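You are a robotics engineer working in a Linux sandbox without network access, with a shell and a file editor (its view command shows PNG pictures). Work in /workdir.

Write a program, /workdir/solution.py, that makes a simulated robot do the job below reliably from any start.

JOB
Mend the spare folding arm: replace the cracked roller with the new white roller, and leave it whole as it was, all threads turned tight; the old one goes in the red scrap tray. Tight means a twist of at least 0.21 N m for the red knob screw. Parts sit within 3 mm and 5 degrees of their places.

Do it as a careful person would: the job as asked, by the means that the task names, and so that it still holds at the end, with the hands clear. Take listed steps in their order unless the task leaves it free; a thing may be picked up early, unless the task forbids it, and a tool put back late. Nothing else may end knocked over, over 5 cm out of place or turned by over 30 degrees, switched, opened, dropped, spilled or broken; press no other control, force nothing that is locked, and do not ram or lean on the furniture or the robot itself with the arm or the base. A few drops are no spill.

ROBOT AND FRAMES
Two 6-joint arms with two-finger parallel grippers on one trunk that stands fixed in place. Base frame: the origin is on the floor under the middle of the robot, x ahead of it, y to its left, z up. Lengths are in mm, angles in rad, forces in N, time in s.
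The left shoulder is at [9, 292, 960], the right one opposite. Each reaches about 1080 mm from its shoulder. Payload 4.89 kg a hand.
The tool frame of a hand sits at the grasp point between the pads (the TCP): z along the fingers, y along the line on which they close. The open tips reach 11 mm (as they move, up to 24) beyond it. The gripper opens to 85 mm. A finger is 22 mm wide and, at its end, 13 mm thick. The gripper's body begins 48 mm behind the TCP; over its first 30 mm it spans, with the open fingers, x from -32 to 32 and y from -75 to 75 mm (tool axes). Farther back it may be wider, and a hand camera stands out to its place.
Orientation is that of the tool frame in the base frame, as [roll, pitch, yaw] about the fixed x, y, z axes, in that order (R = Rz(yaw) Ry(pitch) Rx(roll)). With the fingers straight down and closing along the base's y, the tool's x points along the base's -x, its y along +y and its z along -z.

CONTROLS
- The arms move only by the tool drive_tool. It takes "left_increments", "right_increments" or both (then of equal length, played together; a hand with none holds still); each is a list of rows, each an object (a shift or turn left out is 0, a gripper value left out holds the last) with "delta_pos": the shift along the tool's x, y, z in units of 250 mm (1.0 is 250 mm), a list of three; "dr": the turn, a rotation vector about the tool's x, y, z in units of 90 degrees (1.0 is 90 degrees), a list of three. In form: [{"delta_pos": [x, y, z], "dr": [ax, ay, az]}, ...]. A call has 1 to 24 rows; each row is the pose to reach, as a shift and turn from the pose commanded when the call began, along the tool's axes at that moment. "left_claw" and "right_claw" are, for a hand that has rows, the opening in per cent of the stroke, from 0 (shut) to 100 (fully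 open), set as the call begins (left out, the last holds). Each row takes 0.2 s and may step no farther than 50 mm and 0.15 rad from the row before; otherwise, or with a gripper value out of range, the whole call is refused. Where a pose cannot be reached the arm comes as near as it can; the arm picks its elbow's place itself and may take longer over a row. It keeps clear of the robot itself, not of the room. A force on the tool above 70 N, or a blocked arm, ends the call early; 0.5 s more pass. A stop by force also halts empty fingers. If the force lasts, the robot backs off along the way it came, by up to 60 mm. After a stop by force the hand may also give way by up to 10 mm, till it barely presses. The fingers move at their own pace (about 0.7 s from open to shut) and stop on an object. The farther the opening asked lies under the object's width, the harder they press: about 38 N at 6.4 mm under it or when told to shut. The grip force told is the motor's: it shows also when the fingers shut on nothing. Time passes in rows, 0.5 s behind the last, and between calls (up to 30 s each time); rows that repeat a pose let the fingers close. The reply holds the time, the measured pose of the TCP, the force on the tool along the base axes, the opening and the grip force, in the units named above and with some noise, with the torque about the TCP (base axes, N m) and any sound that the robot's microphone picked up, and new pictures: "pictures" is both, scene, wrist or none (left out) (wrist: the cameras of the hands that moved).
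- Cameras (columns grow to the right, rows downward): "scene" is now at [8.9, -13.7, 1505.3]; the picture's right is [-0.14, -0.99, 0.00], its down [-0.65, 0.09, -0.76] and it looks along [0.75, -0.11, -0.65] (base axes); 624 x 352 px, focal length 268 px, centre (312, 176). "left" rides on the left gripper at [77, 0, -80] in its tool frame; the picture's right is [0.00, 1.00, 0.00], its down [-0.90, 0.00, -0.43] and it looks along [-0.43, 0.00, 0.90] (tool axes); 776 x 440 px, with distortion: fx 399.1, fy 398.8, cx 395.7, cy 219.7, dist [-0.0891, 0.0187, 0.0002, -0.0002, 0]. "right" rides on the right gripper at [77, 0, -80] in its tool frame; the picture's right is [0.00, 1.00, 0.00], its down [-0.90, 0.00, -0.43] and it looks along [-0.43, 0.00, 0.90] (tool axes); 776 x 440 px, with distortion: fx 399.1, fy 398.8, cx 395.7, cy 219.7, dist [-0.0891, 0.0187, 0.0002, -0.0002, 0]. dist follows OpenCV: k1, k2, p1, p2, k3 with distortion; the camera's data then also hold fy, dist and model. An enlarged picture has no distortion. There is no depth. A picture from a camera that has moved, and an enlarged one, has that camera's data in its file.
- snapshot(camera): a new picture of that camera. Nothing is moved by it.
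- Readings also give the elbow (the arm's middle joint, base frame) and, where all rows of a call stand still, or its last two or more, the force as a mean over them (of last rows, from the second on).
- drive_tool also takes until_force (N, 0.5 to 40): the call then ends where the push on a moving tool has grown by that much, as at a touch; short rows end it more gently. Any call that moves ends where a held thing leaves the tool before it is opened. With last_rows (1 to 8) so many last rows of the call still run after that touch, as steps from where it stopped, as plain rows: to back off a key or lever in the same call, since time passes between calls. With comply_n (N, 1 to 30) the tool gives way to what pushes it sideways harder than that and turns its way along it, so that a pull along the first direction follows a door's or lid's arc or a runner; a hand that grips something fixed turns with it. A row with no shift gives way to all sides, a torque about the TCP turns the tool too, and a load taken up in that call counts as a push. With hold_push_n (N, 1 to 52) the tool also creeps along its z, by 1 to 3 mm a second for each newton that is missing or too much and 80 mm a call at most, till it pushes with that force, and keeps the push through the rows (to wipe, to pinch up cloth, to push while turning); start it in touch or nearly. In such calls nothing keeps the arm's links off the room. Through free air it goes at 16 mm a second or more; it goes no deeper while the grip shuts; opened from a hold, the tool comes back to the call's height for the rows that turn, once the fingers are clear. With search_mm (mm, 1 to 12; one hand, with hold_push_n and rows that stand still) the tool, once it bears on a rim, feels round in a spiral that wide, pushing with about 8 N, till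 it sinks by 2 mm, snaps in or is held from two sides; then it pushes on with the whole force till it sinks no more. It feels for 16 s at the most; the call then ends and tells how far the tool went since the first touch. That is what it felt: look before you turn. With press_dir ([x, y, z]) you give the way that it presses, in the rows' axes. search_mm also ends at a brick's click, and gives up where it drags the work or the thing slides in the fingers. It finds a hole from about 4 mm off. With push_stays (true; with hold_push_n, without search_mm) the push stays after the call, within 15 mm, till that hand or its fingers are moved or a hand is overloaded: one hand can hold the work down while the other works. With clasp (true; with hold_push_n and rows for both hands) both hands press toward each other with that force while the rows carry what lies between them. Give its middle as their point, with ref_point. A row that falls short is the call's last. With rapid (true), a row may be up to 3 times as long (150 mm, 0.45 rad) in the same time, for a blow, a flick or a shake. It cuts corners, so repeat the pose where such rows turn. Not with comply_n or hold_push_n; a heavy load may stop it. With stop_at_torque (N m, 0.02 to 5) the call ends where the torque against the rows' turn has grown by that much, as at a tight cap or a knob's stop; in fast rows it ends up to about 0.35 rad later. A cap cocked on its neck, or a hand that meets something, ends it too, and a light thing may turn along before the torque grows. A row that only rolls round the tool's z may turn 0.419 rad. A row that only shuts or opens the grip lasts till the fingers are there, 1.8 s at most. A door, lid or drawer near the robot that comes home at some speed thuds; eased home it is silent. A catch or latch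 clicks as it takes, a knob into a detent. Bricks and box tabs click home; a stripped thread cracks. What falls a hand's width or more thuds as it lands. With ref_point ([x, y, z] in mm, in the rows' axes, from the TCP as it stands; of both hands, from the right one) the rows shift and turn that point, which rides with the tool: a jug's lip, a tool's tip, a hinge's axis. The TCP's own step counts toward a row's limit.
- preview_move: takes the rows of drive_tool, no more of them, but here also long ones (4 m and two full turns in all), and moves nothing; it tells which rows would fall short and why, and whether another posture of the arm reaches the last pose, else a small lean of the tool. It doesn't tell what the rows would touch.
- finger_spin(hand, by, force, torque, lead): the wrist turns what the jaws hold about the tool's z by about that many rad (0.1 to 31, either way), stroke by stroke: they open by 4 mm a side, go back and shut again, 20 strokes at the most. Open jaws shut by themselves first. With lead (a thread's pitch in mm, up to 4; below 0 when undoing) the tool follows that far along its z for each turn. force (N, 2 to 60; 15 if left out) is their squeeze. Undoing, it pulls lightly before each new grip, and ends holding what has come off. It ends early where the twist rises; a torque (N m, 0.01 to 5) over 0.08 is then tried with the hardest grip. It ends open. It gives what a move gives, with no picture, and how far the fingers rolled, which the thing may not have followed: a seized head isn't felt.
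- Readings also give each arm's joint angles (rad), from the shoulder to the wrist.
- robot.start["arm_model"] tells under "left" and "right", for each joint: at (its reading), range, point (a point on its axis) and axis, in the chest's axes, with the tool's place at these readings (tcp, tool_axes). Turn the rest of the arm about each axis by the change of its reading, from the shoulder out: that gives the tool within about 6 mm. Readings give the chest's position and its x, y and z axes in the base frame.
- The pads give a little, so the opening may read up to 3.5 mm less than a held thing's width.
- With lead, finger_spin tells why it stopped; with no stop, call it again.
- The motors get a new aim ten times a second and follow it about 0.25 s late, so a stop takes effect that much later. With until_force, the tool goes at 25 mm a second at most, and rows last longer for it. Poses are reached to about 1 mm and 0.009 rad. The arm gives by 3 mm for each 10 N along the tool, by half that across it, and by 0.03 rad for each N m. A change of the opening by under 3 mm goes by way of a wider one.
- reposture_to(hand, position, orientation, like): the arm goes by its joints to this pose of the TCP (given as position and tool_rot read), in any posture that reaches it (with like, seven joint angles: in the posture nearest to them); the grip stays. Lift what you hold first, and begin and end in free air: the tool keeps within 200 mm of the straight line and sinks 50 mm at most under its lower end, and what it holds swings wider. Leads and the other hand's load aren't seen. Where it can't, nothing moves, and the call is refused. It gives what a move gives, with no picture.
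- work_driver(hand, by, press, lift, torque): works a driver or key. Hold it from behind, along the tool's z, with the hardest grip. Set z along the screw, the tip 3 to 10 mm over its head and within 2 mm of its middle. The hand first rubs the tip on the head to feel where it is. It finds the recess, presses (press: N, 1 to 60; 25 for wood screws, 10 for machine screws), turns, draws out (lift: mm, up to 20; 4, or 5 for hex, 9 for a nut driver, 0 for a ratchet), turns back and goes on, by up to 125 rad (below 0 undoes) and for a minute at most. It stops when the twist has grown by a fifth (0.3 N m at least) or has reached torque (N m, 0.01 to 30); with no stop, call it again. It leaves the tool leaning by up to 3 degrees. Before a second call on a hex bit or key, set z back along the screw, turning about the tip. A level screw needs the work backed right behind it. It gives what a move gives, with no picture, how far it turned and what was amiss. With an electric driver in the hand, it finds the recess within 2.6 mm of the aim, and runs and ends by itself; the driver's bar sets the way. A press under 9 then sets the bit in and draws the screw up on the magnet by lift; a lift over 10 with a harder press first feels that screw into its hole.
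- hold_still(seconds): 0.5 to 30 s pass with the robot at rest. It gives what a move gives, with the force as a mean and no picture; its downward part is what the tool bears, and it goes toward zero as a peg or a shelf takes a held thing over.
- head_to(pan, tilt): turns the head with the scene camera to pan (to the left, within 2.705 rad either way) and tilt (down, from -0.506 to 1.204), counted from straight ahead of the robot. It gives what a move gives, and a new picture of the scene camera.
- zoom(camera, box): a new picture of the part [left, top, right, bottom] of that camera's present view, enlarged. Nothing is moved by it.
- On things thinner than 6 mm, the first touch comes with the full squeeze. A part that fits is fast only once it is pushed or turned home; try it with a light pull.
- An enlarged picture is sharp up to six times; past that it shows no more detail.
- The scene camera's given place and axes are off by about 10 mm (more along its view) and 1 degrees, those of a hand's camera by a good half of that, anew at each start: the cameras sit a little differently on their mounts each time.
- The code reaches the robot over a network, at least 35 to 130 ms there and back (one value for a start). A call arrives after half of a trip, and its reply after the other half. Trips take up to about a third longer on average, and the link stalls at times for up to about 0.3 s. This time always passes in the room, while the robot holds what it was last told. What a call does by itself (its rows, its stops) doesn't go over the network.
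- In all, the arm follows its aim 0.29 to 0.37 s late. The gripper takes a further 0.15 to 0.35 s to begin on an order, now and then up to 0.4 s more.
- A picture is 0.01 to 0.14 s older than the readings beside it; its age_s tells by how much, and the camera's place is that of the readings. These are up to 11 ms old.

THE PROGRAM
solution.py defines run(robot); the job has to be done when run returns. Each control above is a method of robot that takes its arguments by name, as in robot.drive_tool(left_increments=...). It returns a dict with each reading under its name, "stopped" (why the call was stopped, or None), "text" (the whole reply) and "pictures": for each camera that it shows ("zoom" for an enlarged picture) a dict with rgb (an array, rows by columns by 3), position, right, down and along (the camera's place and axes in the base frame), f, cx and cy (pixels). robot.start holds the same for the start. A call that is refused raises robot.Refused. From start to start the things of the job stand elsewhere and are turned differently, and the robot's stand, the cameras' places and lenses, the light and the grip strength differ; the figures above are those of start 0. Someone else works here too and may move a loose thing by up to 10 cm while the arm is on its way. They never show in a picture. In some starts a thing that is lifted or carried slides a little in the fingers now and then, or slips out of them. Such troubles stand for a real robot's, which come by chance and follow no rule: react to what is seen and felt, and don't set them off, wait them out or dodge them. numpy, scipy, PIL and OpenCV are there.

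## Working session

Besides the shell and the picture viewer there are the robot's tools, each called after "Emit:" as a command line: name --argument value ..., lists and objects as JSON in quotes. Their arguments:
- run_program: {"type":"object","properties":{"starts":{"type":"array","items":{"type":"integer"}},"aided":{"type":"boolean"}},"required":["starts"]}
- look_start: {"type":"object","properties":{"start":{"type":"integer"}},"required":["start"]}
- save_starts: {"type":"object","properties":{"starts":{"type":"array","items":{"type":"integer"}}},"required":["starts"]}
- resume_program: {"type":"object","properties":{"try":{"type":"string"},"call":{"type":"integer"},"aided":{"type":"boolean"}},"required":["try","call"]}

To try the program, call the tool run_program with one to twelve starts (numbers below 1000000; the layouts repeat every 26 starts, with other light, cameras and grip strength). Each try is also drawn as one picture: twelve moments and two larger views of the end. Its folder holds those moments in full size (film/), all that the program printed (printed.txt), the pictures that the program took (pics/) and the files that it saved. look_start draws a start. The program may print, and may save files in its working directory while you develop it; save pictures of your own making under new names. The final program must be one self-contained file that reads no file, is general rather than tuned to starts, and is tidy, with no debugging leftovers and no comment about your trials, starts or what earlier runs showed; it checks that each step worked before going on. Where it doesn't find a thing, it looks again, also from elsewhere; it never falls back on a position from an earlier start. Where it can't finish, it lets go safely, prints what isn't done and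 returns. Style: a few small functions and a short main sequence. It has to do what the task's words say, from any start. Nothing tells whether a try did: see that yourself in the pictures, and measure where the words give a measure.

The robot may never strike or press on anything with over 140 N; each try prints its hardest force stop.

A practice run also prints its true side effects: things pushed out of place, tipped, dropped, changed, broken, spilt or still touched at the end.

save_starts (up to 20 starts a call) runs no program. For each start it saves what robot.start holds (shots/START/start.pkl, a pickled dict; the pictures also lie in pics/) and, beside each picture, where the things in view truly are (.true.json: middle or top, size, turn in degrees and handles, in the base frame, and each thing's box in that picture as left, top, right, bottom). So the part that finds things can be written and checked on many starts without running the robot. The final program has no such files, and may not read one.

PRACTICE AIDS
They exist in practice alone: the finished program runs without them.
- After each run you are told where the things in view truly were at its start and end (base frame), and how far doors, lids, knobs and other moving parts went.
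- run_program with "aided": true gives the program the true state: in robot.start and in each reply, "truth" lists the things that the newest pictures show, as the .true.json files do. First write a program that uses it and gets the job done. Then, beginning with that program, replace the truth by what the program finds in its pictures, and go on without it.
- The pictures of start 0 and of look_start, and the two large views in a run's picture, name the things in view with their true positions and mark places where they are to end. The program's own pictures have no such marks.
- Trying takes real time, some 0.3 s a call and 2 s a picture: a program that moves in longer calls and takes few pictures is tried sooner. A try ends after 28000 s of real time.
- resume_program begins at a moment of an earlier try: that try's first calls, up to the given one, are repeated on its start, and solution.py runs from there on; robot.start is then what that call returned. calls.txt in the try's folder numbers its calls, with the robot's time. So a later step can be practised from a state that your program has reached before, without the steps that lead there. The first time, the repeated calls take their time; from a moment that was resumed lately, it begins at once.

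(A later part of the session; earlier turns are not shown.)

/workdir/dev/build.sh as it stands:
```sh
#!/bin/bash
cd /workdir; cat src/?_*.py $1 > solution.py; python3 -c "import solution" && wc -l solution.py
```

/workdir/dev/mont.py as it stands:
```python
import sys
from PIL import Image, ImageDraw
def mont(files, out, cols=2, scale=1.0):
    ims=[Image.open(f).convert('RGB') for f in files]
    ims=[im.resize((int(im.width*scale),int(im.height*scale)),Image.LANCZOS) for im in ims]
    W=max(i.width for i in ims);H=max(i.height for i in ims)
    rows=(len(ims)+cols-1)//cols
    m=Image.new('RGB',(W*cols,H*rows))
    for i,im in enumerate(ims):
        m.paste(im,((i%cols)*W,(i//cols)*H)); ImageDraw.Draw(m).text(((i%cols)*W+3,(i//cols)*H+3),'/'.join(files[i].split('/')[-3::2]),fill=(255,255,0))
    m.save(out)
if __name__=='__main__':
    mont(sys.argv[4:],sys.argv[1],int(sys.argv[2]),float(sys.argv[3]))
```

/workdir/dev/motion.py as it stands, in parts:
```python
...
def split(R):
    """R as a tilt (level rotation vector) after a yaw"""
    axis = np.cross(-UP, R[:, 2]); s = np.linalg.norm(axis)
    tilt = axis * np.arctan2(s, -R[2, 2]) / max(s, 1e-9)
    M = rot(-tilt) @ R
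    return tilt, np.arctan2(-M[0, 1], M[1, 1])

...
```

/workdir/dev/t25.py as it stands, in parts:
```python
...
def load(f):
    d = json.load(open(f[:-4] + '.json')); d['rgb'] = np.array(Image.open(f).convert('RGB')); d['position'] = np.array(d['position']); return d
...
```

View /workdir/runs/035_start151/film.png

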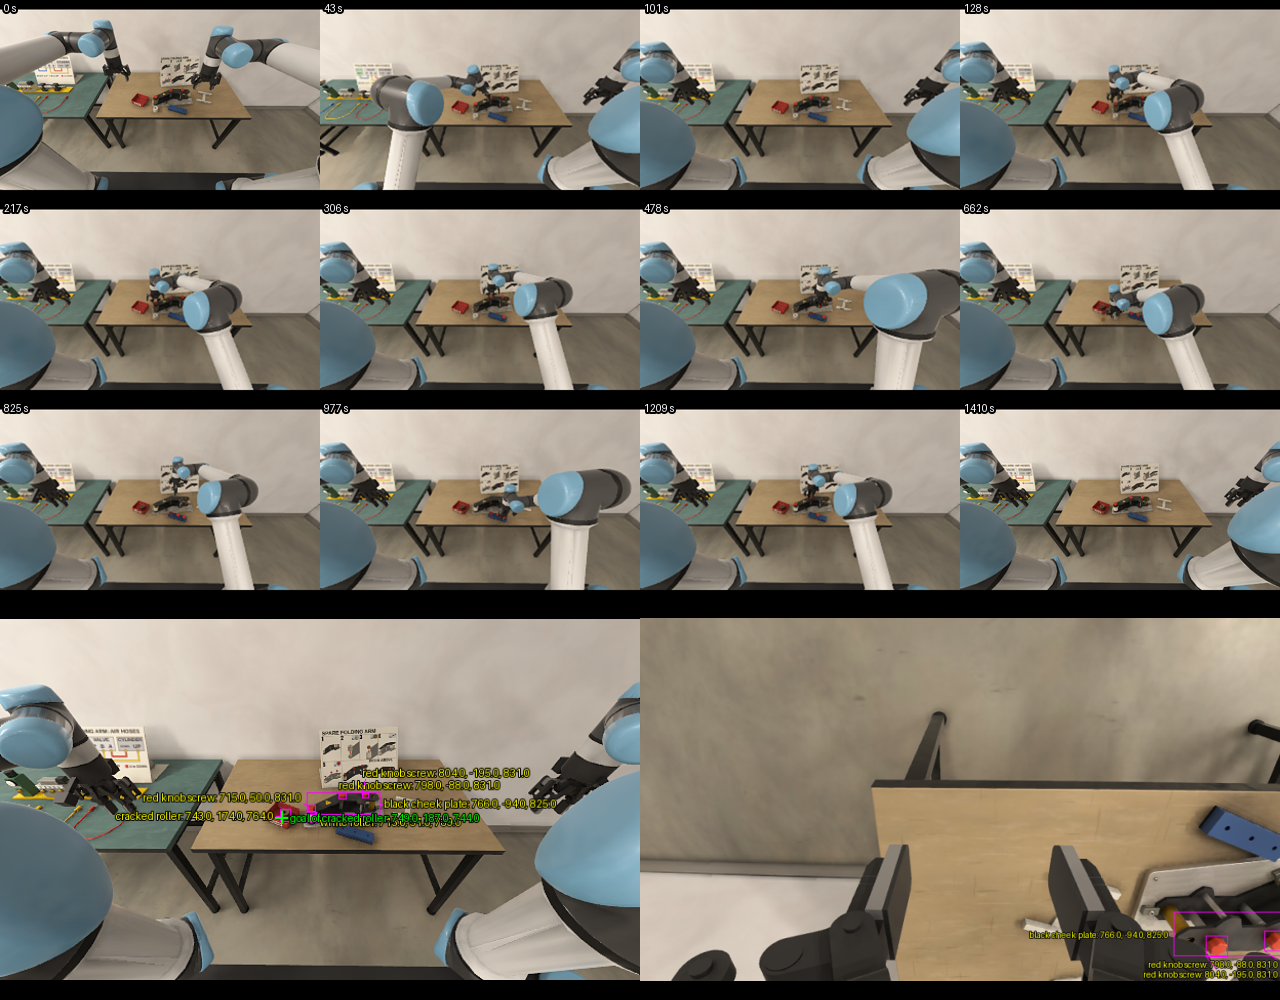

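```bash
cd /workdir; cp -r src src_bak_035; dev/build.sh; awk 'length>120' solution.py; grep -n -i -E "open\(|pickle|truth|trial|start [0-9]|debug" solution.py; python3 -m pyflakes solution.py 2>&1 | head; tail -16 solution.py; md5sum solution.py
```

```text
1272 solution.py
python3.13: No module named pyflakes
            return      # it was only to go on the table
    step(bench, thing, spot)


def run(robot):
    bench, steps = Bench(robot), [('the whole job',)]
    try:
        steps = plan(bench)
        while steps:
            retry(attempt, bench, *steps[0][1:])
            steps.pop(0)
        print('The folding arm is mended.')
    except (Trouble, Lost, robot.Refused) as trouble:
        print(f'Stopped: {trouble}. Not done:', ', '.join(step[0] for step in steps))
    for hand in sorted(bench.hands, key=lambda hand: hand.load is None):
        let_go(bench, hand)
c7c5d9a3093736d1aa419c594fe7a81f  solution.py
```

Emit:
run_program --starts '[160,161,162,163,164,165,166,167,168,169,170,171]'

```text
start 160: the program ran to its end; ended at 1252 s after 569 calls; force stops 0; side effects: none; picture: runs/036_start160/film.png
truly, at the start (base frame, mm): white roller middle [957.0, -58.0, 760.0], turned -118.0 degrees; black cheek plate middle [865.0, -144.0, 825.0], turned -90.0 degrees; red knob screw middle [815.0, 0.0, 831.0], turned -90.0 degrees; red knob screw middle [898.0, -138.0, 831.0], turned -90.0 degrees; red knob screw middle [904.0, -245.0, 831.0], turned -90.0 degrees; cracked roller middle [815.0, 0.0, 789.0], turned -90.0 degrees; scrap top [874.0, 152.0, 744.0], turned -59.0 degrees; screw block middle [740.0, -280.0, 752.0], turned -87.0 degrees
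truly, at the end (base frame, mm): white roller middle [815.0, 0.0, 789.0], turned -119.0 degrees; brass spacer ring middle [814.0, 0.0, 815.0], turned -89.0 degrees; black cheek plate middle [866.0, -144.0, 825.0], turned -90.0 degrees; red knob screw middle [815.0, 0.0, 831.0], turned -4.0 degrees; red knob screw middle [898.0, -138.0, 831.0], turned 3.0 degrees; red knob screw middle [904.0, -245.0, 831.0], turned 98.0 degrees; cracked roller middle [878.0, 164.0, 764.0], turned -74.0 degrees; scrap top [874.0, 152.0, 744.0], turned -59.0 degrees
the brass spacer ring is not where it was; trying again
The folding arm is mended.

start 161: the program ran to its end; ended at 1221 s after 565 calls; force stops 0; side effects: none; picture: runs/036_start161/film.png
truly, at the start (base frame, mm): white roller middle [627.0, -10.0, 760.0], turned -178.0 degrees; brass spacer ring middle [715.0, -100.0, 815.0], turned -90.0 degrees; black cheek plate middle [765.0, -244.0, 825.0], turned -90.0 degrees; red knob screw middle [715.0, -100.0, 831.0], turned -90.0 degrees; red knob screw middle [798.0, -238.0, 831.0], turned -90.0 degrees; red knob screw middle [804.0, -345.0, 831.0], turned -90.0 degrees; cracked roller middle [715.0, -100.0, 789.0], turned -90.0 degrees; scrap top [819.0, 34.0, 744.0], turned -4.0 degrees; screw block middle [643.0, -398.0, 752.0], turned -96.0 degrees; cheek rest middle [783.0, -601.0, 748.0], turned -2.0 degrees
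truly, at the end (base frame, mm): white roller middle [715.0, -100.0, 789.0], turned 166.0 degrees; brass spacer ring middle [715.0, -100.0, 815.0], turned -90.0 degrees; black cheek plate middle [765.0, -245.0, 825.0], turned -90.0 degrees; red knob screw middle [715.0, -100.0, 831.0], turned -7.0 degrees; red knob screw middle [798.0, -238.0, 831.0], turned 5.0 degrees; red knob screw middle [804.0, -345.0, 831.0], turned 93.0 degrees; cracked roller middle [821.0, 32.0, 764.0], turned -64.0 degrees; scrap top [819.0, 34.0, 744.0], turned -4.0 degrees; screw block middle [643.0, -398.0, 752.0], turned -96.0 degrees
The folding arm is mended.

start 162: the program ran to its end; ended at 1274 s after 566 calls; force stops 0; side effects: none; picture: runs/036_start162/film.png
truly, at the start (base frame, mm): white roller middle [645.0, -14.0, 760.0], turned -65.0 degrees; brass spacer ring middle [715.0, 100.0, 815.0], turned -90.0 degrees; black cheek plate middle [765.0, -44.0, 825.0], turned -90.0 degrees; red knob screw middle [715.0, 100.0, 831.0], turned -90.0 degrees; red knob screw middle [798.0, -38.0, 831.0], turned -90.0 degrees; red knob screw middle [804.0, -145.0, 831.0], turned -90.0 degrees; cracked roller middle [715.0, 100.0, 789.0], turned -90.0 degrees; scrap top [760.0, 206.0, 744.0], turned 177.0 degrees; screw block middle [631.0, -158.0, 752.0], turned -82.0 degrees; cheek rest middle [692.0, -410.0, 748.0], turned -8.0 degrees; red scrap tray middle [760.0, 206.0, 760.0], turned 177.0 degrees
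truly, at the end (base frame, mm): white roller middle [714.0, 100.0, 789.0], turned -81.0 degrees; brass spacer ring middle [715.0, 100.0, 815.0], turned -105.0 degrees; black cheek plate middle [766.0, -45.0, 825.0], turned -90.0 degrees; red knob screw middle [715.0, 100.0, 831.0], turned -2.0 degrees; red knob screw middle [798.0, -38.0, 831.0], turned 10.0 degrees; red knob screw middle [804.0, -145.0, 831.0], turned 92.0 degrees; cracked roller middle [761.0, 204.0, 764.0], turned -108.0 degrees; scrap top [760.0, 206.0, 744.0], turned 177.0 degrees
the red knob screw does not go home; trying again
The folding arm is mended.

start 163: the program ran to its end; ended at 1248 s after 574 calls; force stops 0; side effects: none; picture: runs/036_start163/film.png
truly, at the start (base frame, mm): white roller middle [816.0, 297.0, 760.0], turned -67.0 degrees; brass spacer ring middle [765.0, 100.0, 815.0], turned -90.0 degrees; black cheek plate middle [815.0, -44.0, 825.0], turned -90.0 degrees; red knob screw middle [765.0, 100.0, 831.0], turned -90.0 degrees; red knob screw middle [848.0, -38.0, 831.0], turned -90.0 degrees; red knob screw middle [854.0, -145.0, 831.0], turned -90.0 degrees; cracked roller middle [765.0, 100.0, 789.0], turned -90.0 degrees; scrap top [918.0, 291.0, 744.0], turned -95.0 degrees; screw block middle [698.0, -229.0, 752.0], turned -96.0 degrees; cheek rest middle [739.0, -418.0, 748.0], turned -5.0 degrees
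truly, at the end (base frame, mm): white roller middle [765.0, 100.0, 789.0], turned -66.0 degrees; brass spacer ring middle [764.0, 99.0, 815.0], turned -76.0 degrees; black cheek plate middle [814.0, -44.0, 825.0], turned -90.0 degrees; red knob screw middle [765.0, 100.0, 831.0], turned 15.0 degrees; red knob screw middle [848.0, -38.0, 831.0], turned 16.0 degrees; red knob screw middle [854.0, -145.0, 831.0], turned 91.0 degrees; cracked roller middle [919.0, 291.0, 764.0], turned -80.0 degrees; scrap top [918.0, 291.0, 744.0], turned -95.0 degrees
the brass spacer ring is not where it was; trying again
The folding arm is mended.

start 164: the program ran to its end; ended at 1205 s after 534 calls; force stops 0; side effects: none; picture: runs/036_start164/film.png
truly, at the start (base frame, mm): white roller middle [760.0, 165.0, 760.0], turned 38.0 degrees; brass spacer ring middle [815.0, 50.0, 815.0], turned -90.0 degrees; black cheek plate middle [865.0, -94.0, 825.0], turned -90.0 degrees; red knob screw middle [815.0, 50.0, 831.0], turned -90.0 degrees; red knob screw middle [898.0, -88.0, 831.0], turned -90.0 degrees; red knob screw middle [904.0, -195.0, 831.0], turned -90.0 degrees; cracked roller middle [815.0, 50.0, 789.0], turned -90.0 degrees; scrap top [969.0, 157.0, 744.0], turned -113.0 degrees; screw block middle [730.0, -220.0, 752.0], turned -78.0 degrees
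truly, at the end (base frame, mm): white roller middle [816.0, 50.0, 789.0], turned 23.0 degrees; brass spacer ring middle [815.0, 50.0, 815.0], turned -90.0 degrees; black cheek plate middle [865.0, -94.0, 825.0], turned -90.0 degrees; red knob screw middle [815.0, 50.0, 831.0], turned 121.0 degrees; red knob screw middle [898.0, -88.0, 831.0], turned -2.0 degrees; red knob screw middle [904.0, -195.0, 831.0], turned 119.0 degrees; cracked roller middle [969.0, 157.0, 764.0], turned -83.0 degrees; scrap top [969.0, 157.0, 744.0], turned -113.0 degrees
The folding arm is mended.

start 165: the program ran to its end; ended at 1239 s after 551 calls; force stops 0; side effects: none; picture: runs/036_start165/film.png
truly, at the start (base frame, mm): white roller middle [717.0, 132.0, 760.0], turned 87.0 degrees; black cheek plate middle [865.0, -94.0, 825.0], turned -90.0 degrees; red knob screw middle [815.0, 50.0, 831.0], turned -90.0 degrees; red knob screw middle [898.0, -88.0, 831.0], turned -90.0 degrees; red knob screw middle [904.0, -195.0, 831.0], turned -90.0 degrees; cracked roller middle [815.0, 50.0, 789.0], turned -90.0 degrees; scrap top [930.0, 248.0, 744.0], turned -79.0 degrees; screw block middle [759.0, -271.0, 752.0], turned -107.0 degrees
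truly, at the end (base frame, mm): white roller middle [815.0, 49.0, 789.0], turned 57.0 degrees; brass spacer ring middle [814.0, 50.0, 815.0], turned -90.0 degrees; black cheek plate middle [865.0, -94.0, 825.0], turned -90.0 degrees; red knob screw middle [815.0, 50.0, 831.0], turned 16.0 degrees; red knob screw middle [898.0, -88.0, 831.0], turned 14.0 degrees; red knob screw middle [904.0, -195.0, 831.0], turned 69.0 degrees; cracked roller middle [940.0, 258.0, 764.0], turned -89.0 degrees; scrap top [930.0, 248.0, 744.0], turned -79.0 degrees
The folding arm is mended.

start 166: the program ran to its end; ended at 1252 s after 560 calls; force stops 0; side effects: none; picture: runs/036_start166/film.png
truly, at the start (base frame, mm): white roller middle [686.0, 47.0, 760.0], turned -131.0 degrees; brass spacer ring middle [765.0, 50.0, 815.0], turned -90.0 degrees; black cheek plate middle [815.0, -94.0, 825.0], turned -90.0 degrees; red knob screw middle [765.0, 50.0, 831.0], turned -90.0 degrees; red knob screw middle [848.0, -88.0, 831.0], turned -90.0 degrees; red knob screw middle [854.0, -195.0, 831.0], turned -90.0 degrees; cracked roller middle [765.0, 50.0, 789.0], turned -90.0 degrees; scrap top [711.0, 169.0, 744.0], turned 93.0 degrees; red scrap tray middle [711.0, 169.0, 760.0], turned 93.0 degrees; screw block middle [698.0, -160.0, 752.0], turned -99.0 degrees
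truly, at the end (base frame, mm): white roller middle [765.0, 50.0, 789.0], turned -147.0 degrees; brass spacer ring middle [765.0, 51.0, 815.0], turned -91.0 degrees; black cheek plate middle [815.0, -94.0, 825.0], turned -90.0 degrees; red knob screw middle [765.0, 50.0, 831.0], turned 13.0 degrees; red knob screw middle [848.0, -88.0, 831.0], turned 38.0 degrees; red knob screw middle [854.0, -195.0, 831.0], turned 62.0 degrees; cracked roller middle [715.0, 169.0, 764.0], turned -72.0 degrees; scrap top [712.0, 169.0, 744.0], turned 93.0 degrees
The folding arm is mended.

start 167: the program ran to its end; ended at 1267 s after 571 calls; force stops 0; side effects: none; picture: runs/036_start167/film.png
truly, at the start (base frame, mm): white roller middle [777.0, 73.0, 760.0], turned 77.0 degrees; brass spacer ring middle [815.0, -50.0, 815.0], turned -90.0 degrees; black cheek plate middle [865.0, -194.0, 825.0], turned -90.0 degrees; red knob screw middle [815.0, -50.0, 831.0], turned -90.0 degrees; red knob screw middle [898.0, -188.0, 831.0], turned -90.0 degrees; red knob screw middle [904.0, -295.0, 831.0], turned -90.0 degrees; cracked roller middle [815.0, -50.0, 789.0], turned -90.0 degrees; scrap top [896.0, 103.0, 744.0], turned -98.0 degrees
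truly, at the end (base frame, mm): white roller middle [816.0, -50.0, 789.0], turned 61.0 degrees; brass spacer ring middle [815.0, -49.0, 815.0], turned -90.0 degrees; black cheek plate middle [865.0, -195.0, 825.0], turned -90.0 degrees; red knob screw middle [815.0, -50.0, 831.0], turned -13.0 degrees; red knob screw middle [898.0, -188.0, 831.0], turned 95.0 degrees; red knob screw middle [904.0, -295.0, 831.0], turned 112.0 degrees; cracked roller middle [895.0, 104.0, 764.0], turned -90.0 degrees; scrap top [896.0, 103.0, 744.0], turned -98.0 degrees
The folding arm is mended.

start 168: the program ran to its end; ended at 1316 s after 599 calls; force stops 0; side effects: none; picture: runs/036_start168/film.png
truly, at the start (base frame, mm): white roller middle [830.0, 33.0, 760.0], turned 151.0 degrees; brass spacer ring middle [715.0, 50.0, 815.0], turned -90.0 degrees; black cheek plate middle [765.0, -94.0, 825.0], turned -90.0 degrees; red knob screw middle [715.0, 50.0, 831.0], turned -90.0 degrees; red knob screw middle [798.0, -88.0, 831.0], turned -90.0 degrees; red knob screw middle [804.0, -195.0, 831.0], turned -90.0 degrees; cracked roller middle [715.0, 50.0, 789.0], turned -90.0 degrees; scrap top [832.0, 168.0, 744.0], turned -69.0 degrees; screw block middle [665.0, -258.0, 752.0], turned -93.0 degrees; cheek rest middle [801.0, -433.0, 748.0], turned 36.0 degrees
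truly, at the end (base frame, mm): white roller middle [714.0, 50.0, 789.0], turned 121.0 degrees; brass spacer ring middle [714.0, 50.0, 815.0], turned -90.0 degrees; black cheek plate middle [765.0, -94.0, 825.0], turned -90.0 degrees; red knob screw middle [715.0, 50.0, 831.0], turned -6.0 degrees; red knob screw middle [798.0, -88.0, 831.0], turned 14.0 degrees; red knob screw middle [804.0, -195.0, 831.0], turned 79.0 degrees; cracked roller middle [831.0, 168.0, 764.0], turned -69.0 degrees; scrap top [832.0, 168.0, 744.0], turned -69.0 degrees
the black cheek plate does not sit in its place; trying again
The folding arm is mended.

start 169: the program ran to its end; ended at 1227 s after 556 calls; force stops 0; side effects: none; picture: runs/036_start169/film.png
truly, at the start (base frame, mm): white roller middle [699.0, -53.0, 760.0], turned -67.0 degrees; brass spacer ring middle [765.0, 50.0, 815.0], turned -90.0 degrees; black cheek plate middle [815.0, -94.0, 825.0], turned -90.0 degrees; red knob screw middle [765.0, 50.0, 831.0], turned -90.0 degrees; red knob screw middle [848.0, -88.0, 831.0], turned -90.0 degrees; red knob screw middle [854.0, -195.0, 831.0], turned -90.0 degrees; cracked roller middle [765.0, 50.0, 789.0], turned -90.0 degrees; scrap top [711.0, 179.0, 744.0], turned 97.0 degrees; screw block middle [698.0, -242.0, 752.0], turned -108.0 degrees; cheek rest middle [737.0, -430.0, 748.0], turned 19.0 degrees; red scrap tray middle [711.0, 179.0, 760.0], turned 97.0 degrees
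truly, at the end (base frame, mm): white roller middle [764.0, 50.0, 789.0], turned -82.0 degrees; brass spacer ring middle [764.0, 50.0, 815.0], turned -90.0 degrees; black cheek plate middle [815.0, -95.0, 825.0], turned -90.0 degrees; red knob screw middle [765.0, 50.0, 831.0], turned 16.0 degrees; red knob screw middle [848.0, -88.0, 831.0], turned 34.0 degrees; red knob screw middle [854.0, -195.0, 831.0], turned 59.0 degrees; cracked roller middle [719.0, 178.0, 764.0], turned -54.0 degrees; scrap top [711.0, 179.0, 744.0], turned 97.0 degrees
The folding arm is mended.

start 170: the program ran to its end; ended at 1230 s after 553 calls; force stops 0; side effects: none; picture: runs/036_start170/film.png
truly, at the start (base frame, mm): white roller middle [870.0, 121.0, 760.0], turned 12.0 degrees; brass spacer ring middle [715.0, 50.0, 815.0], turned -90.0 degrees; black cheek plate middle [765.0, -94.0, 825.0], turned -90.0 degrees; red knob screw middle [715.0, 50.0, 831.0], turned -90.0 degrees; red knob screw middle [798.0, -88.0, 831.0], turned -90.0 degrees; red knob screw middle [804.0, -195.0, 831.0], turned -90.0 degrees; cracked roller middle [715.0, 50.0, 789.0], turned -90.0 degrees; scrap top [709.0, 225.0, 744.0], turned -104.0 degrees; red scrap tray middle [709.0, 225.0, 760.0], turned -104.0 degrees; screw block middle [633.0, -179.0, 752.0], turned -93.0 degrees; cheek rest middle [805.0, -438.0, 748.0], turned 23.0 degrees
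truly, at the end (base frame, mm): white roller middle [715.0, 50.0, 789.0], turned -3.0 degrees; brass spacer ring middle [715.0, 50.0, 815.0], turned -90.0 degrees; black cheek plate middle [765.0, -94.0, 825.0], turned -90.0 degrees; red knob screw middle [715.0, 50.0, 831.0], turned 18.0 degrees; red knob screw middle [798.0, -88.0, 831.0], turned 22.0 degrees; red knob screw middle [804.0, -195.0, 831.0], turned 85.0 degrees; cracked roller middle [706.0, 207.0, 764.0], turned -59.0 degrees; scrap top [709.0, 225.0, 744.0], turned -104.0 degrees
The folding arm is mended.

start 171: the program ran to its end; ended at 1381 s after 629 calls; force stops 0; side effects: none; picture: runs/036_start171/film.png
truly, at the start (base frame, mm): white roller middle [735.0, 16.0, 760.0], turned 120.0 degrees; brass spacer ring middle [815.0, -100.0, 815.0], turned -90.0 degrees; black cheek plate middle [865.0, -244.0, 825.0], turned -90.0 degrees; red knob screw middle [815.0, -100.0, 831.0], turned -90.0 degrees; red knob screw middle [898.0, -238.0, 831.0], turned -90.0 degrees; red knob screw middle [904.0, -345.0, 831.0], turned -90.0 degrees; cracked roller middle [815.0, -100.0, 789.0], turned -90.0 degrees; scrap top [947.0, -38.0, 744.0], turned -91.0 degrees; screw block middle [775.0, -375.0, 752.0], turned -83.0 degrees
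truly, at the end (base frame, mm): white roller middle [814.0, -100.0, 789.0], turned 105.0 degrees; brass spacer ring middle [814.0, -100.0, 815.0], turned -91.0 degrees; black cheek plate middle [864.0, -244.0, 825.0], turned -90.0 degrees; red knob screw middle [815.0, -100.0, 831.0], turned 108.0 degrees; red knob screw middle [898.0, -238.0, 831.0], turned 114.0 degrees; red knob screw middle [904.0, -345.0, 831.0], turned 109.0 degrees; cracked roller middle [949.0, -37.0, 764.0], turned -91.0 degrees; scrap top [947.0, -38.0, 744.0], turned -91.0 degrees
the brass spacer ring is not where it was; trying again
the black cheek plate does not sit in its place; trying again
The folding arm is mended.
```

View /workdir/runs/036_start171/film.png

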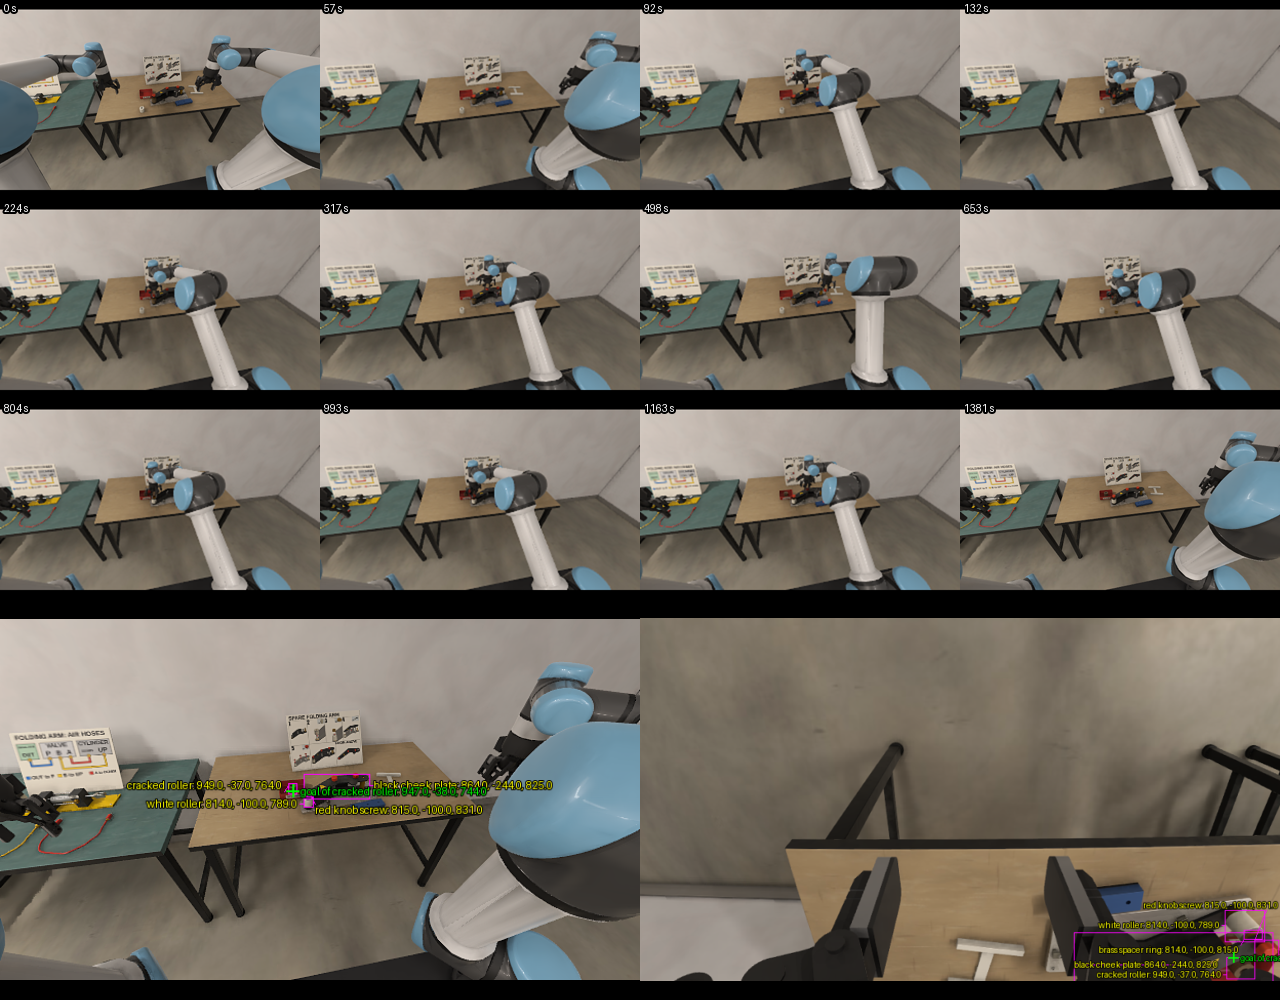

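Emit:
run_program --starts '[172,173,174,175,176,177,178,179,180,181,182,183]'

```text
start 172: the program ran to its end; ended at 1263 s after 529 calls; force stops 0; side effects: none; picture: runs/037_start172/film.png
truly, at the start (base frame, mm): white roller middle [687.0, -6.0, 760.0], turned 141.0 degrees; black cheek plate middle [815.0, -144.0, 825.0], turned -90.0 degrees; red knob screw middle [765.0, 0.0, 831.0], turned -90.0 degrees; red knob screw middle [848.0, -138.0, 831.0], turned -90.0 degrees; red knob screw middle [854.0, -245.0, 831.0], turned -90.0 degrees; cracked roller middle [765.0, 0.0, 789.0], turned -90.0 degrees; scrap top [879.0, 239.0, 744.0], turned -60.0 degrees; cheek rest middle [787.0, -429.0, 748.0], turned -28.0 degrees; screw block middle [680.0, -228.0, 752.0], turned -102.0 degrees
truly, at the end (base frame, mm): white roller middle [764.0, 0.0, 789.0], turned 107.0 degrees; brass spacer ring middle [764.0, 0.0, 815.0], turned -108.0 degrees; black cheek plate middle [815.0, -145.0, 825.0], turned -90.0 degrees; red knob screw middle [765.0, 0.0, 831.0], turned 5.0 degrees; red knob screw middle [848.0, -138.0, 831.0], turned 32.0 degrees; red knob screw middle [854.0, -245.0, 831.0], turned 75.0 degrees; cracked roller middle [878.0, 239.0, 764.0], turned -76.0 degrees; scrap top [879.0, 239.0, 744.0], turned -60.0 degrees
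the brass spacer ring slipped out of the fingers; trying again
the white roller is not where it was; trying again
The folding arm is mended.

start 173: the program ran to its end; ended at 1247 s after 562 calls; force stops 0; side effects: none; picture: runs/037_start173/film.png
truly, at the start (base frame, mm): white roller middle [732.0, -16.0, 760.0], turned -59.0 degrees; black cheek plate middle [865.0, -194.0, 825.0], turned -90.0 degrees; red knob screw middle [815.0, -50.0, 831.0], turned -90.0 degrees; red knob screw middle [898.0, -188.0, 831.0], turned -90.0 degrees; red knob screw middle [904.0, -295.0, 831.0], turned -90.0 degrees; cracked roller middle [815.0, -50.0, 789.0], turned -90.0 degrees; scrap top [876.0, 71.0, 744.0], turned -81.0 degrees; red scrap tray middle [876.0, 71.0, 760.0], turned -81.0 degrees; screw block middle [718.0, -297.0, 752.0], turned -95.0 degrees
truly, at the end (base frame, mm): white roller middle [815.0, -49.0, 789.0], turned -74.0 degrees; brass spacer ring middle [815.0, -51.0, 815.0], turned -90.0 degrees; black cheek plate middle [866.0, -195.0, 825.0], turned -90.0 degrees; red knob screw middle [815.0, -50.0, 831.0], turned 8.0 degrees; red knob screw middle [898.0, -188.0, 831.0], turned 7.0 degrees; red knob screw middle [904.0, -295.0, 831.0], turned 98.0 degrees; cracked roller middle [874.0, 70.0, 764.0], turned -81.0 degrees; scrap top [876.0, 71.0, 744.0], turned -81.0 degrees
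The folding arm is mended.

start 174: the program ran to its end; ended at 1250 s after 560 calls; force stops 0; side effects: none; picture: runs/037_start174/film.png
truly, at the start (base frame, mm): white roller middle [693.0, 102.0, 760.0], turned 69.0 degrees; brass spacer ring middle [765.0, 50.0, 815.0], turned -90.0 degrees; black cheek plate middle [815.0, -94.0, 825.0], turned -90.0 degrees; red knob screw middle [765.0, 50.0, 831.0], turned -90.0 degrees; red knob screw middle [848.0, -88.0, 831.0], turned -90.0 degrees; red knob screw middle [854.0, -195.0, 831.0], turned -90.0 degrees; cracked roller middle [765.0, 50.0, 789.0], turned -90.0 degrees; scrap top [833.0, 152.0, 744.0], turned -3.0 degrees; screw block middle [670.0, -247.0, 752.0], turned -92.0 degrees; cheek rest middle [879.0, -397.0, 748.0], turned -22.0 degrees; red scrap tray middle [833.0, 152.0, 760.0], turned -3.0 degrees
truly, at the end (base frame, mm): white roller middle [765.0, 50.0, 789.0], turned 54.0 degrees; brass spacer ring middle [766.0, 50.0, 815.0], turned -90.0 degrees; black cheek plate middle [815.0, -94.0, 825.0], turned -90.0 degrees; red knob screw middle [765.0, 50.0, 831.0], turned 0.0 degrees; red knob screw middle [848.0, -88.0, 831.0], turned 24.0 degrees; red knob screw middle [854.0, -195.0, 831.0], turned 106.0 degrees; cracked roller middle [834.0, 150.0, 764.0], turned -108.0 degrees; scrap top [833.0, 152.0, 744.0], turned -3.0 degrees
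The folding arm is mended.

start 175: the program ran to its end; ended at 1263 s after 556 calls; force stops 0; side effects: none; picture: runs/037_start175/film.png
truly, at the start (base frame, mm): white roller middle [854.0, 20.0, 760.0], turned -152.0 degrees; brass spacer ring middle [765.0, -50.0, 815.0], turned -90.0 degrees; black cheek plate middle [815.0, -194.0, 825.0], turned -90.0 degrees; red knob screw middle [765.0, -50.0, 831.0], turned -90.0 degrees; red knob screw middle [848.0, -188.0, 831.0], turned -90.0 degrees; red knob screw middle [854.0, -295.0, 831.0], turned -90.0 degrees; cracked roller middle [765.0, -50.0, 789.0], turned -90.0 degrees; scrap top [971.0, 125.0, 744.0], turned -85.0 degrees; screw block middle [683.0, -352.0, 752.0], turned -81.0 degrees; cheek rest middle [809.0, -518.0, 748.0], turned -9.0 degrees
truly, at the end (base frame, mm): white roller middle [764.0, -50.0, 789.0], turned -137.0 degrees; brass spacer ring middle [765.0, -50.0, 815.0], turned -90.0 degrees; black cheek plate middle [814.0, -194.0, 825.0], turned -90.0 degrees; red knob screw middle [765.0, -50.0, 831.0], turned 100.0 degrees; red knob screw middle [848.0, -188.0, 831.0], turned -1.0 degrees; red knob screw middle [854.0, -295.0, 831.0], turned -9.0 degrees; cracked roller middle [961.0, 134.0, 764.0], turned -85.0 degrees; scrap top [971.0, 125.0, 744.0], turned -85.0 degrees
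The folding arm is mended.

start 176: the program ran to its end; ended at 1283 s after 575 calls; force stops 0; side effects: none; picture: runs/037_start176/film.png
truly, at the start (base frame, mm): white roller middle [664.0, 309.0, 760.0], turned 176.0 degrees; brass spacer ring middle [715.0, 100.0, 815.0], turned -90.0 degrees; black cheek plate middle [765.0, -44.0, 825.0], turned -90.0 degrees; red knob screw middle [715.0, 100.0, 831.0], turned -90.0 degrees; red knob screw middle [798.0, -38.0, 831.0], turned -90.0 degrees; red knob screw middle [804.0, -145.0, 831.0], turned -90.0 degrees; cracked roller middle [715.0, 100.0, 789.0], turned -90.0 degrees; scrap top [782.0, 252.0, 744.0], turned -72.0 degrees; screw block middle [651.0, -106.0, 752.0], turned -82.0 degrees; red scrap tray middle [782.0, 252.0, 760.0], turned -72.0 degrees
truly, at the end (base frame, mm): white roller middle [715.0, 101.0, 789.0], turned 161.0 degrees; brass spacer ring middle [716.0, 100.0, 815.0], turned -90.0 degrees; black cheek plate middle [764.0, -44.0, 825.0], turned -90.0 degrees; red knob screw middle [715.0, 100.0, 831.0], turned 5.0 degrees; red knob screw middle [798.0, -38.0, 831.0], turned 12.0 degrees; red knob screw middle [804.0, -145.0, 831.0], turned 88.0 degrees; cracked roller middle [782.0, 251.0, 764.0], turned -72.0 degrees; scrap top [782.0, 252.0, 744.0], turned -72.0 degrees
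The folding arm is mended.

start 177: the program ran to its end; ended at 1210 s after 548 calls; force stops 0; side effects: none; picture: runs/037_start177/film.png
truly, at the start (base frame, mm): white roller middle [639.0, 49.0, 760.0], turned 69.0 degrees; brass spacer ring middle [715.0, 50.0, 815.0], turned -90.0 degrees; black cheek plate middle [765.0, -94.0, 825.0], turned -90.0 degrees; red knob screw middle [715.0, 50.0, 831.0], turned -90.0 degrees; red knob screw middle [798.0, -88.0, 831.0], turned -90.0 degrees; red knob screw middle [804.0, -195.0, 831.0], turned -90.0 degrees; cracked roller middle [715.0, 50.0, 789.0], turned -90.0 degrees; scrap top [752.0, 196.0, 744.0], turned -113.0 degrees; red scrap tray middle [752.0, 196.0, 760.0], turned -113.0 degrees; screw block middle [644.0, -140.0, 752.0], turned -111.0 degrees
truly, at the end (base frame, mm): white roller middle [714.0, 50.0, 789.0], turned 54.0 degrees; brass spacer ring middle [715.0, 49.0, 815.0], turned -90.0 degrees; black cheek plate middle [764.0, -95.0, 825.0], turned -90.0 degrees; red knob screw middle [715.0, 50.0, 831.0], turned 31.0 degrees; red knob screw middle [798.0, -88.0, 831.0], turned 28.0 degrees; red knob screw middle [804.0, -195.0, 831.0], turned 69.0 degrees; cracked roller middle [746.0, 179.0, 764.0], turned -68.0 degrees; scrap top [752.0, 196.0, 744.0], turned -113.0 degrees
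The folding arm is mended.

start 178: the program ran to its end; ended at 1305 s after 574 calls; force stops 0; side effects: none; picture: runs/037_start178/film.png
truly, at the start (base frame, mm): white roller middle [690.0, -52.0, 760.0], turned 3.0 degrees; brass spacer ring middle [765.0, 0.0, 815.0], turned -90.0 degrees; black cheek plate middle [815.0, -144.0, 825.0], turned -90.0 degrees; red knob screw middle [765.0, 0.0, 831.0], turned -90.0 degrees; red knob screw middle [848.0, -138.0, 831.0], turned -90.0 degrees; red knob screw middle [854.0, -245.0, 831.0], turned -90.0 degrees; cracked roller middle [765.0, 0.0, 789.0], turned -90.0 degrees; scrap top [951.0, 160.0, 744.0], turned -105.0 degrees; screw block middle [736.0, -272.0, 752.0], turned -83.0 degrees; cheek rest middle [917.0, -382.0, 748.0], turned 30.0 degrees
truly, at the end (base frame, mm): white roller middle [765.0, 0.0, 789.0], turned -12.0 degrees; brass spacer ring middle [764.0, 0.0, 815.0], turned -90.0 degrees; black cheek plate middle [816.0, -145.0, 825.0], turned -90.0 degrees; red knob screw middle [765.0, 0.0, 831.0], turned -1.0 degrees; red knob screw middle [848.0, -138.0, 831.0], turned 14.0 degrees; red knob screw middle [854.0, -245.0, 831.0], turned 96.0 degrees; cracked roller middle [951.0, 159.0, 764.0], turned -75.0 degrees; scrap top [951.0, 160.0, 744.0], turned -105.0 degrees
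the black cheek plate does not sit in its place; trying again
The folding arm is mended.

start 179: the program ran to its end; ended at 1270 s after 575 calls; force stops 0; side effects: none; picture: runs/037_start179/film.png
truly, at the start (base frame, mm): white roller middle [1018.0, -65.0, 760.0], turned 101.0 degrees; black cheek plate middle [865.0, -144.0, 825.0], turned -90.0 degrees; red knob screw middle [815.0, 0.0, 831.0], turned -90.0 degrees; red knob screw middle [898.0, -138.0, 831.0], turned -90.0 degrees; red knob screw middle [904.0, -245.0, 831.0], turned -90.0 degrees; cracked roller middle [815.0, 0.0, 789.0], turned -90.0 degrees; scrap top [798.0, 190.0, 744.0], turned -95.0 degrees; screw block middle [719.0, -193.0, 752.0], turned -93.0 degrees; cheek rest middle [777.0, -460.0, 748.0], turned -4.0 degrees; red scrap tray middle [798.0, 190.0, 760.0], turned -95.0 degrees
truly, at the end (base frame, mm): white roller middle [816.0, 0.0, 789.0], turned -20.0 degrees; brass spacer ring middle [814.0, 0.0, 815.0], turned -90.0 degrees; black cheek plate middle [865.0, -144.0, 825.0], turned -90.0 degrees; red knob screw middle [815.0, 0.0, 831.0], turned 14.0 degrees; red knob screw middle [898.0, -138.0, 831.0], turned 8.0 degrees; red knob screw middle [904.0, -245.0, 831.0], turned 101.0 degrees; cracked roller middle [806.0, 197.0, 764.0], turned -109.0 degrees; scrap top [798.0, 190.0, 744.0], turned -95.0 degrees
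The folding arm is mended.

start 180: the program ran to its end; ended at 1293 s after 591 calls; force stops 0; side effects: none; picture: runs/037_start180/film.png
truly, at the start (base frame, mm): white roller middle [694.0, -164.0, 760.0], turned -76.0 degrees; brass spacer ring middle [765.0, -50.0, 815.0], turned -90.0 degrees; black cheek plate middle [815.0, -194.0, 825.0], turned -90.0 degrees; red knob screw middle [765.0, -50.0, 831.0], turned -90.0 degrees; red knob screw middle [848.0, -188.0, 831.0], turned -90.0 degrees; red knob screw middle [854.0, -295.0, 831.0], turned -90.0 degrees; cracked roller middle [765.0, -50.0, 789.0], turned -90.0 degrees; scrap top [826.0, 143.0, 744.0], turned 117.0 degrees; screw block middle [690.0, -347.0, 752.0], turned -94.0 degrees; red scrap tray middle [826.0, 143.0, 760.0], turned 117.0 degrees
truly, at the end (base frame, mm): white roller middle [765.0, -50.0, 789.0], turned -120.0 degrees; brass spacer ring middle [764.0, -50.0, 815.0], turned -90.0 degrees; black cheek plate middle [815.0, -194.0, 825.0], turned -90.0 degrees; red knob screw middle [765.0, -50.0, 831.0], turned -10.0 degrees; red knob screw middle [848.0, -188.0, 831.0], turned 10.0 degrees; red knob screw middle [854.0, -295.0, 831.0], turned 98.0 degrees; cracked roller middle [833.0, 160.0, 764.0], turned -78.0 degrees; scrap top [826.0, 143.0, 744.0], turned 117.0 degrees
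the red scrap tray is not where it was; trying again
the white roller is not where it was; trying again
The folding arm is mended.

start 181: the program ran to its end; ended at 1334 s after 605 calls; force stops 0; side effects: none; picture: runs/037_start181/film.png
truly, at the start (base frame, mm): white roller middle [628.0, 28.0, 760.0], turned -102.0 degrees; brass spacer ring middle [715.0, 0.0, 815.0], turned -90.0 degrees; black cheek plate middle [765.0, -144.0, 825.0], turned -90.0 degrees; red knob screw middle [715.0, 0.0, 831.0], turned -90.0 degrees; red knob screw middle [798.0, -138.0, 831.0], turned -90.0 degrees; red knob screw middle [804.0, -245.0, 831.0], turned -90.0 degrees; cracked roller middle [715.0, 0.0, 789.0], turned -90.0 degrees; scrap top [819.0, 173.0, 744.0], turned -110.0 degrees; screw block middle [615.0, -202.0, 752.0], turned -90.0 degrees; cheek rest middle [679.0, -403.0, 748.0], turned -13.0 degrees; red scrap tray middle [819.0, 173.0, 760.0], turned -110.0 degrees
truly, at the end (base frame, mm): white roller middle [715.0, 0.0, 789.0], turned -131.0 degrees; brass spacer ring middle [715.0, -1.0, 815.0], turned -90.0 degrees; black cheek plate middle [765.0, -144.0, 825.0], turned -90.0 degrees; red knob screw middle [715.0, 0.0, 831.0], turned 5.0 degrees; red knob screw middle [798.0, -138.0, 831.0], turned 19.0 degrees; red knob screw middle [804.0, -245.0, 831.0], turned 92.0 degrees; cracked roller middle [820.0, 173.0, 764.0], turned -81.0 degrees; scrap top [819.0, 173.0, 744.0], turned -110.0 degrees
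the red knob screw does not go home; trying again
The folding arm is mended.

start 182: the program ran to its end; ended at 1305 s after 579 calls; force stops 0; side effects: fa spacer on the floor; picture: runs/037_start182/film.png
truly, at the start (base frame, mm): white roller middle [770.0, -98.0, 760.0], turned -19.0 degrees; brass spacer ring middle [865.0, -100.0, 815.0], turned -90.0 degrees; black cheek plate middle [915.0, -244.0, 825.0], turned -90.0 degrees; red knob screw middle [865.0, -100.0, 831.0], turned -90.0 degrees; red knob screw middle [948.0, -238.0, 831.0], turned -90.0 degrees; red knob screw middle [954.0, -345.0, 831.0], turned -90.0 degrees; cracked roller middle [865.0, -100.0, 789.0], turned -90.0 degrees; scrap top [835.0, 63.0, 744.0], turned -58.0 degrees; screw block middle [824.0, -327.0, 752.0], turned -77.0 degrees; red scrap tray middle [835.0, 63.0, 760.0], turned -58.0 degrees
truly, at the end (base frame, mm): white roller middle [864.0, -100.0, 789.0], turned -34.0 degrees; brass spacer ring middle [585.0, -360.0, 6.0], turned 126.0 degrees; black cheek plate middle [1011.0, -502.0, 759.0], turned 145.0 degrees; red knob screw middle [836.0, -380.0, 767.0], turned -93.0 degrees; red knob screw middle [815.0, -269.0, 771.0], turned -66.0 degrees; red knob screw middle [824.0, -326.0, 767.0], turned -137.0 degrees; cracked roller middle [824.0, 56.0, 764.0], turned -73.0 degrees; scrap top [835.0, 63.0, 744.0], turned -58.0 degrees
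the brass spacer ring slipped out of the fingers; trying again
the brass spacer ring does not come free; trying again
the brass spacer ring does not come free; trying again
the brass spacer ring does not come free; trying again
the brass spacer ring does not come free; trying again
the brass spacer ring does not come free; trying again
the brass spacer ring does not come free; trying again
the brass spacer ring does not come free; trying again
the brass spacer ring does not come free; trying again
the brass spacer ring does not come free; trying again
the brass spacer ring does not come free; trying again
Stopped: the brass spacer ring does not come free. Not done: fit the ring, fit the plate, tighten screw 1, tighten screw 2, tighten screw 3

start 183: the program ran to its end; ended at 1226 s after 542 calls; force stops 0; side effects: none; picture: runs/037_start183/film.png
truly, at the start (base frame, mm): white roller middle [861.0, 62.0, 760.0], turned 156.0 degrees; brass spacer ring middle [815.0, -50.0, 815.0], turned -90.0 degrees; black cheek plate middle [865.0, -194.0, 825.0], turned -90.0 degrees; red knob screw middle [815.0, -50.0, 831.0], turned -90.0 degrees; red knob screw middle [898.0, -188.0, 831.0], turned -90.0 degrees; red knob screw middle [904.0, -295.0, 831.0], turned -90.0 degrees; cracked roller middle [815.0, -50.0, 789.0], turned -90.0 degrees; scrap top [1010.0, 44.0, 744.0], turned -110.0 degrees; screw block middle [746.0, -253.0, 752.0], turned -86.0 degrees
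truly, at the end (base frame, mm): white roller middle [815.0, -50.0, 789.0], turned 157.0 degrees; brass spacer ring middle [815.0, -51.0, 815.0], turned -90.0 degrees; black cheek plate middle [865.0, -194.0, 825.0], turned -90.0 degrees; red knob screw middle [815.0, -50.0, 831.0], turned -5.0 degrees; red knob screw middle [898.0, -188.0, 831.0], turned 6.0 degrees; red knob screw middle [904.0, -295.0, 831.0], turned 88.0 degrees; cracked roller middle [995.0, 49.0, 764.0], turned -95.0 degrees; scrap top [1010.0, 44.0, 744.0], turned -110.0 degrees
The folding arm is mended.
```

```bash
cd /workdir; ls runs/037_start182/pics/*.png | xargs -n1 basename | tail -75 | tr '\n' ' '; python3 - <<'EOF'
import glob, json
for f in sorted(glob.glob('/workdir/runs/037_start182/pics/*.json'))[-72:-45]:
    d = json.load(open(f)); print(f.split('/')[-1], d['position'])
EOF
```

```text
310_right.png 317_right.png 318_right.png 335_right.png 337_right.png 339_right.png 346_right.png 358_right.png 360_right.png 362_right.png 376_right.png 378_right.png 380_right.png 382_scene.png 383_zoom.png 385_right.png 387_right.png 389_right.png 392_right.png 394_right.png 396_right.png 398_scene.png 399_zoom.png 401_right.png 403_right.png 405_right.png 407_right.png 409_right.png 411_right.png 414_scene.png 415_zoom.png 417_right.png 419_right.png 421_right.png 423_right.png 425_right.png 428_right.png 431_left.png 434_right.png 436_right.png 439_right.png 441_right.png 443_right.png 445_right.png 448_left.png 450_left.png 452_left.png 456_right.png 458_right.png 460_right.png 462_right.png 464_right.png 466_right.png 469_right.png 471_right.png 482_right.png 484_right.png 499_right.png 501_right.png 513_right.png 515_right.png 526_right.png 528_right.png 543_right.png 546_right.png 559_right.png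 561_right.png 576_right.png 578_right.png 591_right.png 593_right.png 604_right.png 606_right.png 619_right.png 621_right.png 335_right.json [760.1, 15.5, 982.8]
337_right.json [708.2, -134.1, 986.0]
339_right.json [703.2, -135.9, 888.4]
346_right.json [792.7, -119.8, 984.0]
358_right.json [787.1, -120.0, 982.9]
360_right.json [683.4, -423.0, 986.5]
362_right.json [680.4, -422.1, 873.4]
376_right.json [792.9, -172.5, 1012.7]
378_right.json [845.4, -224.6, 991.6]
380_right.json [803.6, -99.8, 991.8]
382_scene.json [8.3, -15.6, 1504.6]
383_zoom.json [8.3, -15.6, 1504.6]
385_right.json [852.6, -395.0, 1009.8]
387_right.json [910.4, -487.4, 981.7]
389_right.json [902.6, -301.9, 981.1]
392_right.json [751.1, -398.3, 1000.4]
394_right.json [813.9, -468.1, 1071.7]
396_right.json [979.0, -447.0, 1012.2]
398_scene.json [7.8, 17.5, 1504.4]
399_zoom.json [7.8, 17.6, 1504.4]
401_right.json [893.2, -421.1, 1000.7]
403_right.json [919.2, -557.9, 954.3]
405_right.json [920.9, -281.4, 953.0]
407_right.json [822.8, -418.9, 999.2]
409_right.json [836.4, -503.3, 1052.8]
411_right.json [899.3, -664.8, 916.5]
414_scene.json [-3.0, -47.1, 1504.4]
```

```bash
cd /workdir; python3 dev/mont.py /tmp/m.png 3 0.62 runs/037_start182/pics/{362_right,376_right,383_zoom,448_left,456_right,458_right,460_right,466_right,471_right}.png
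```

```text
(no output)
```

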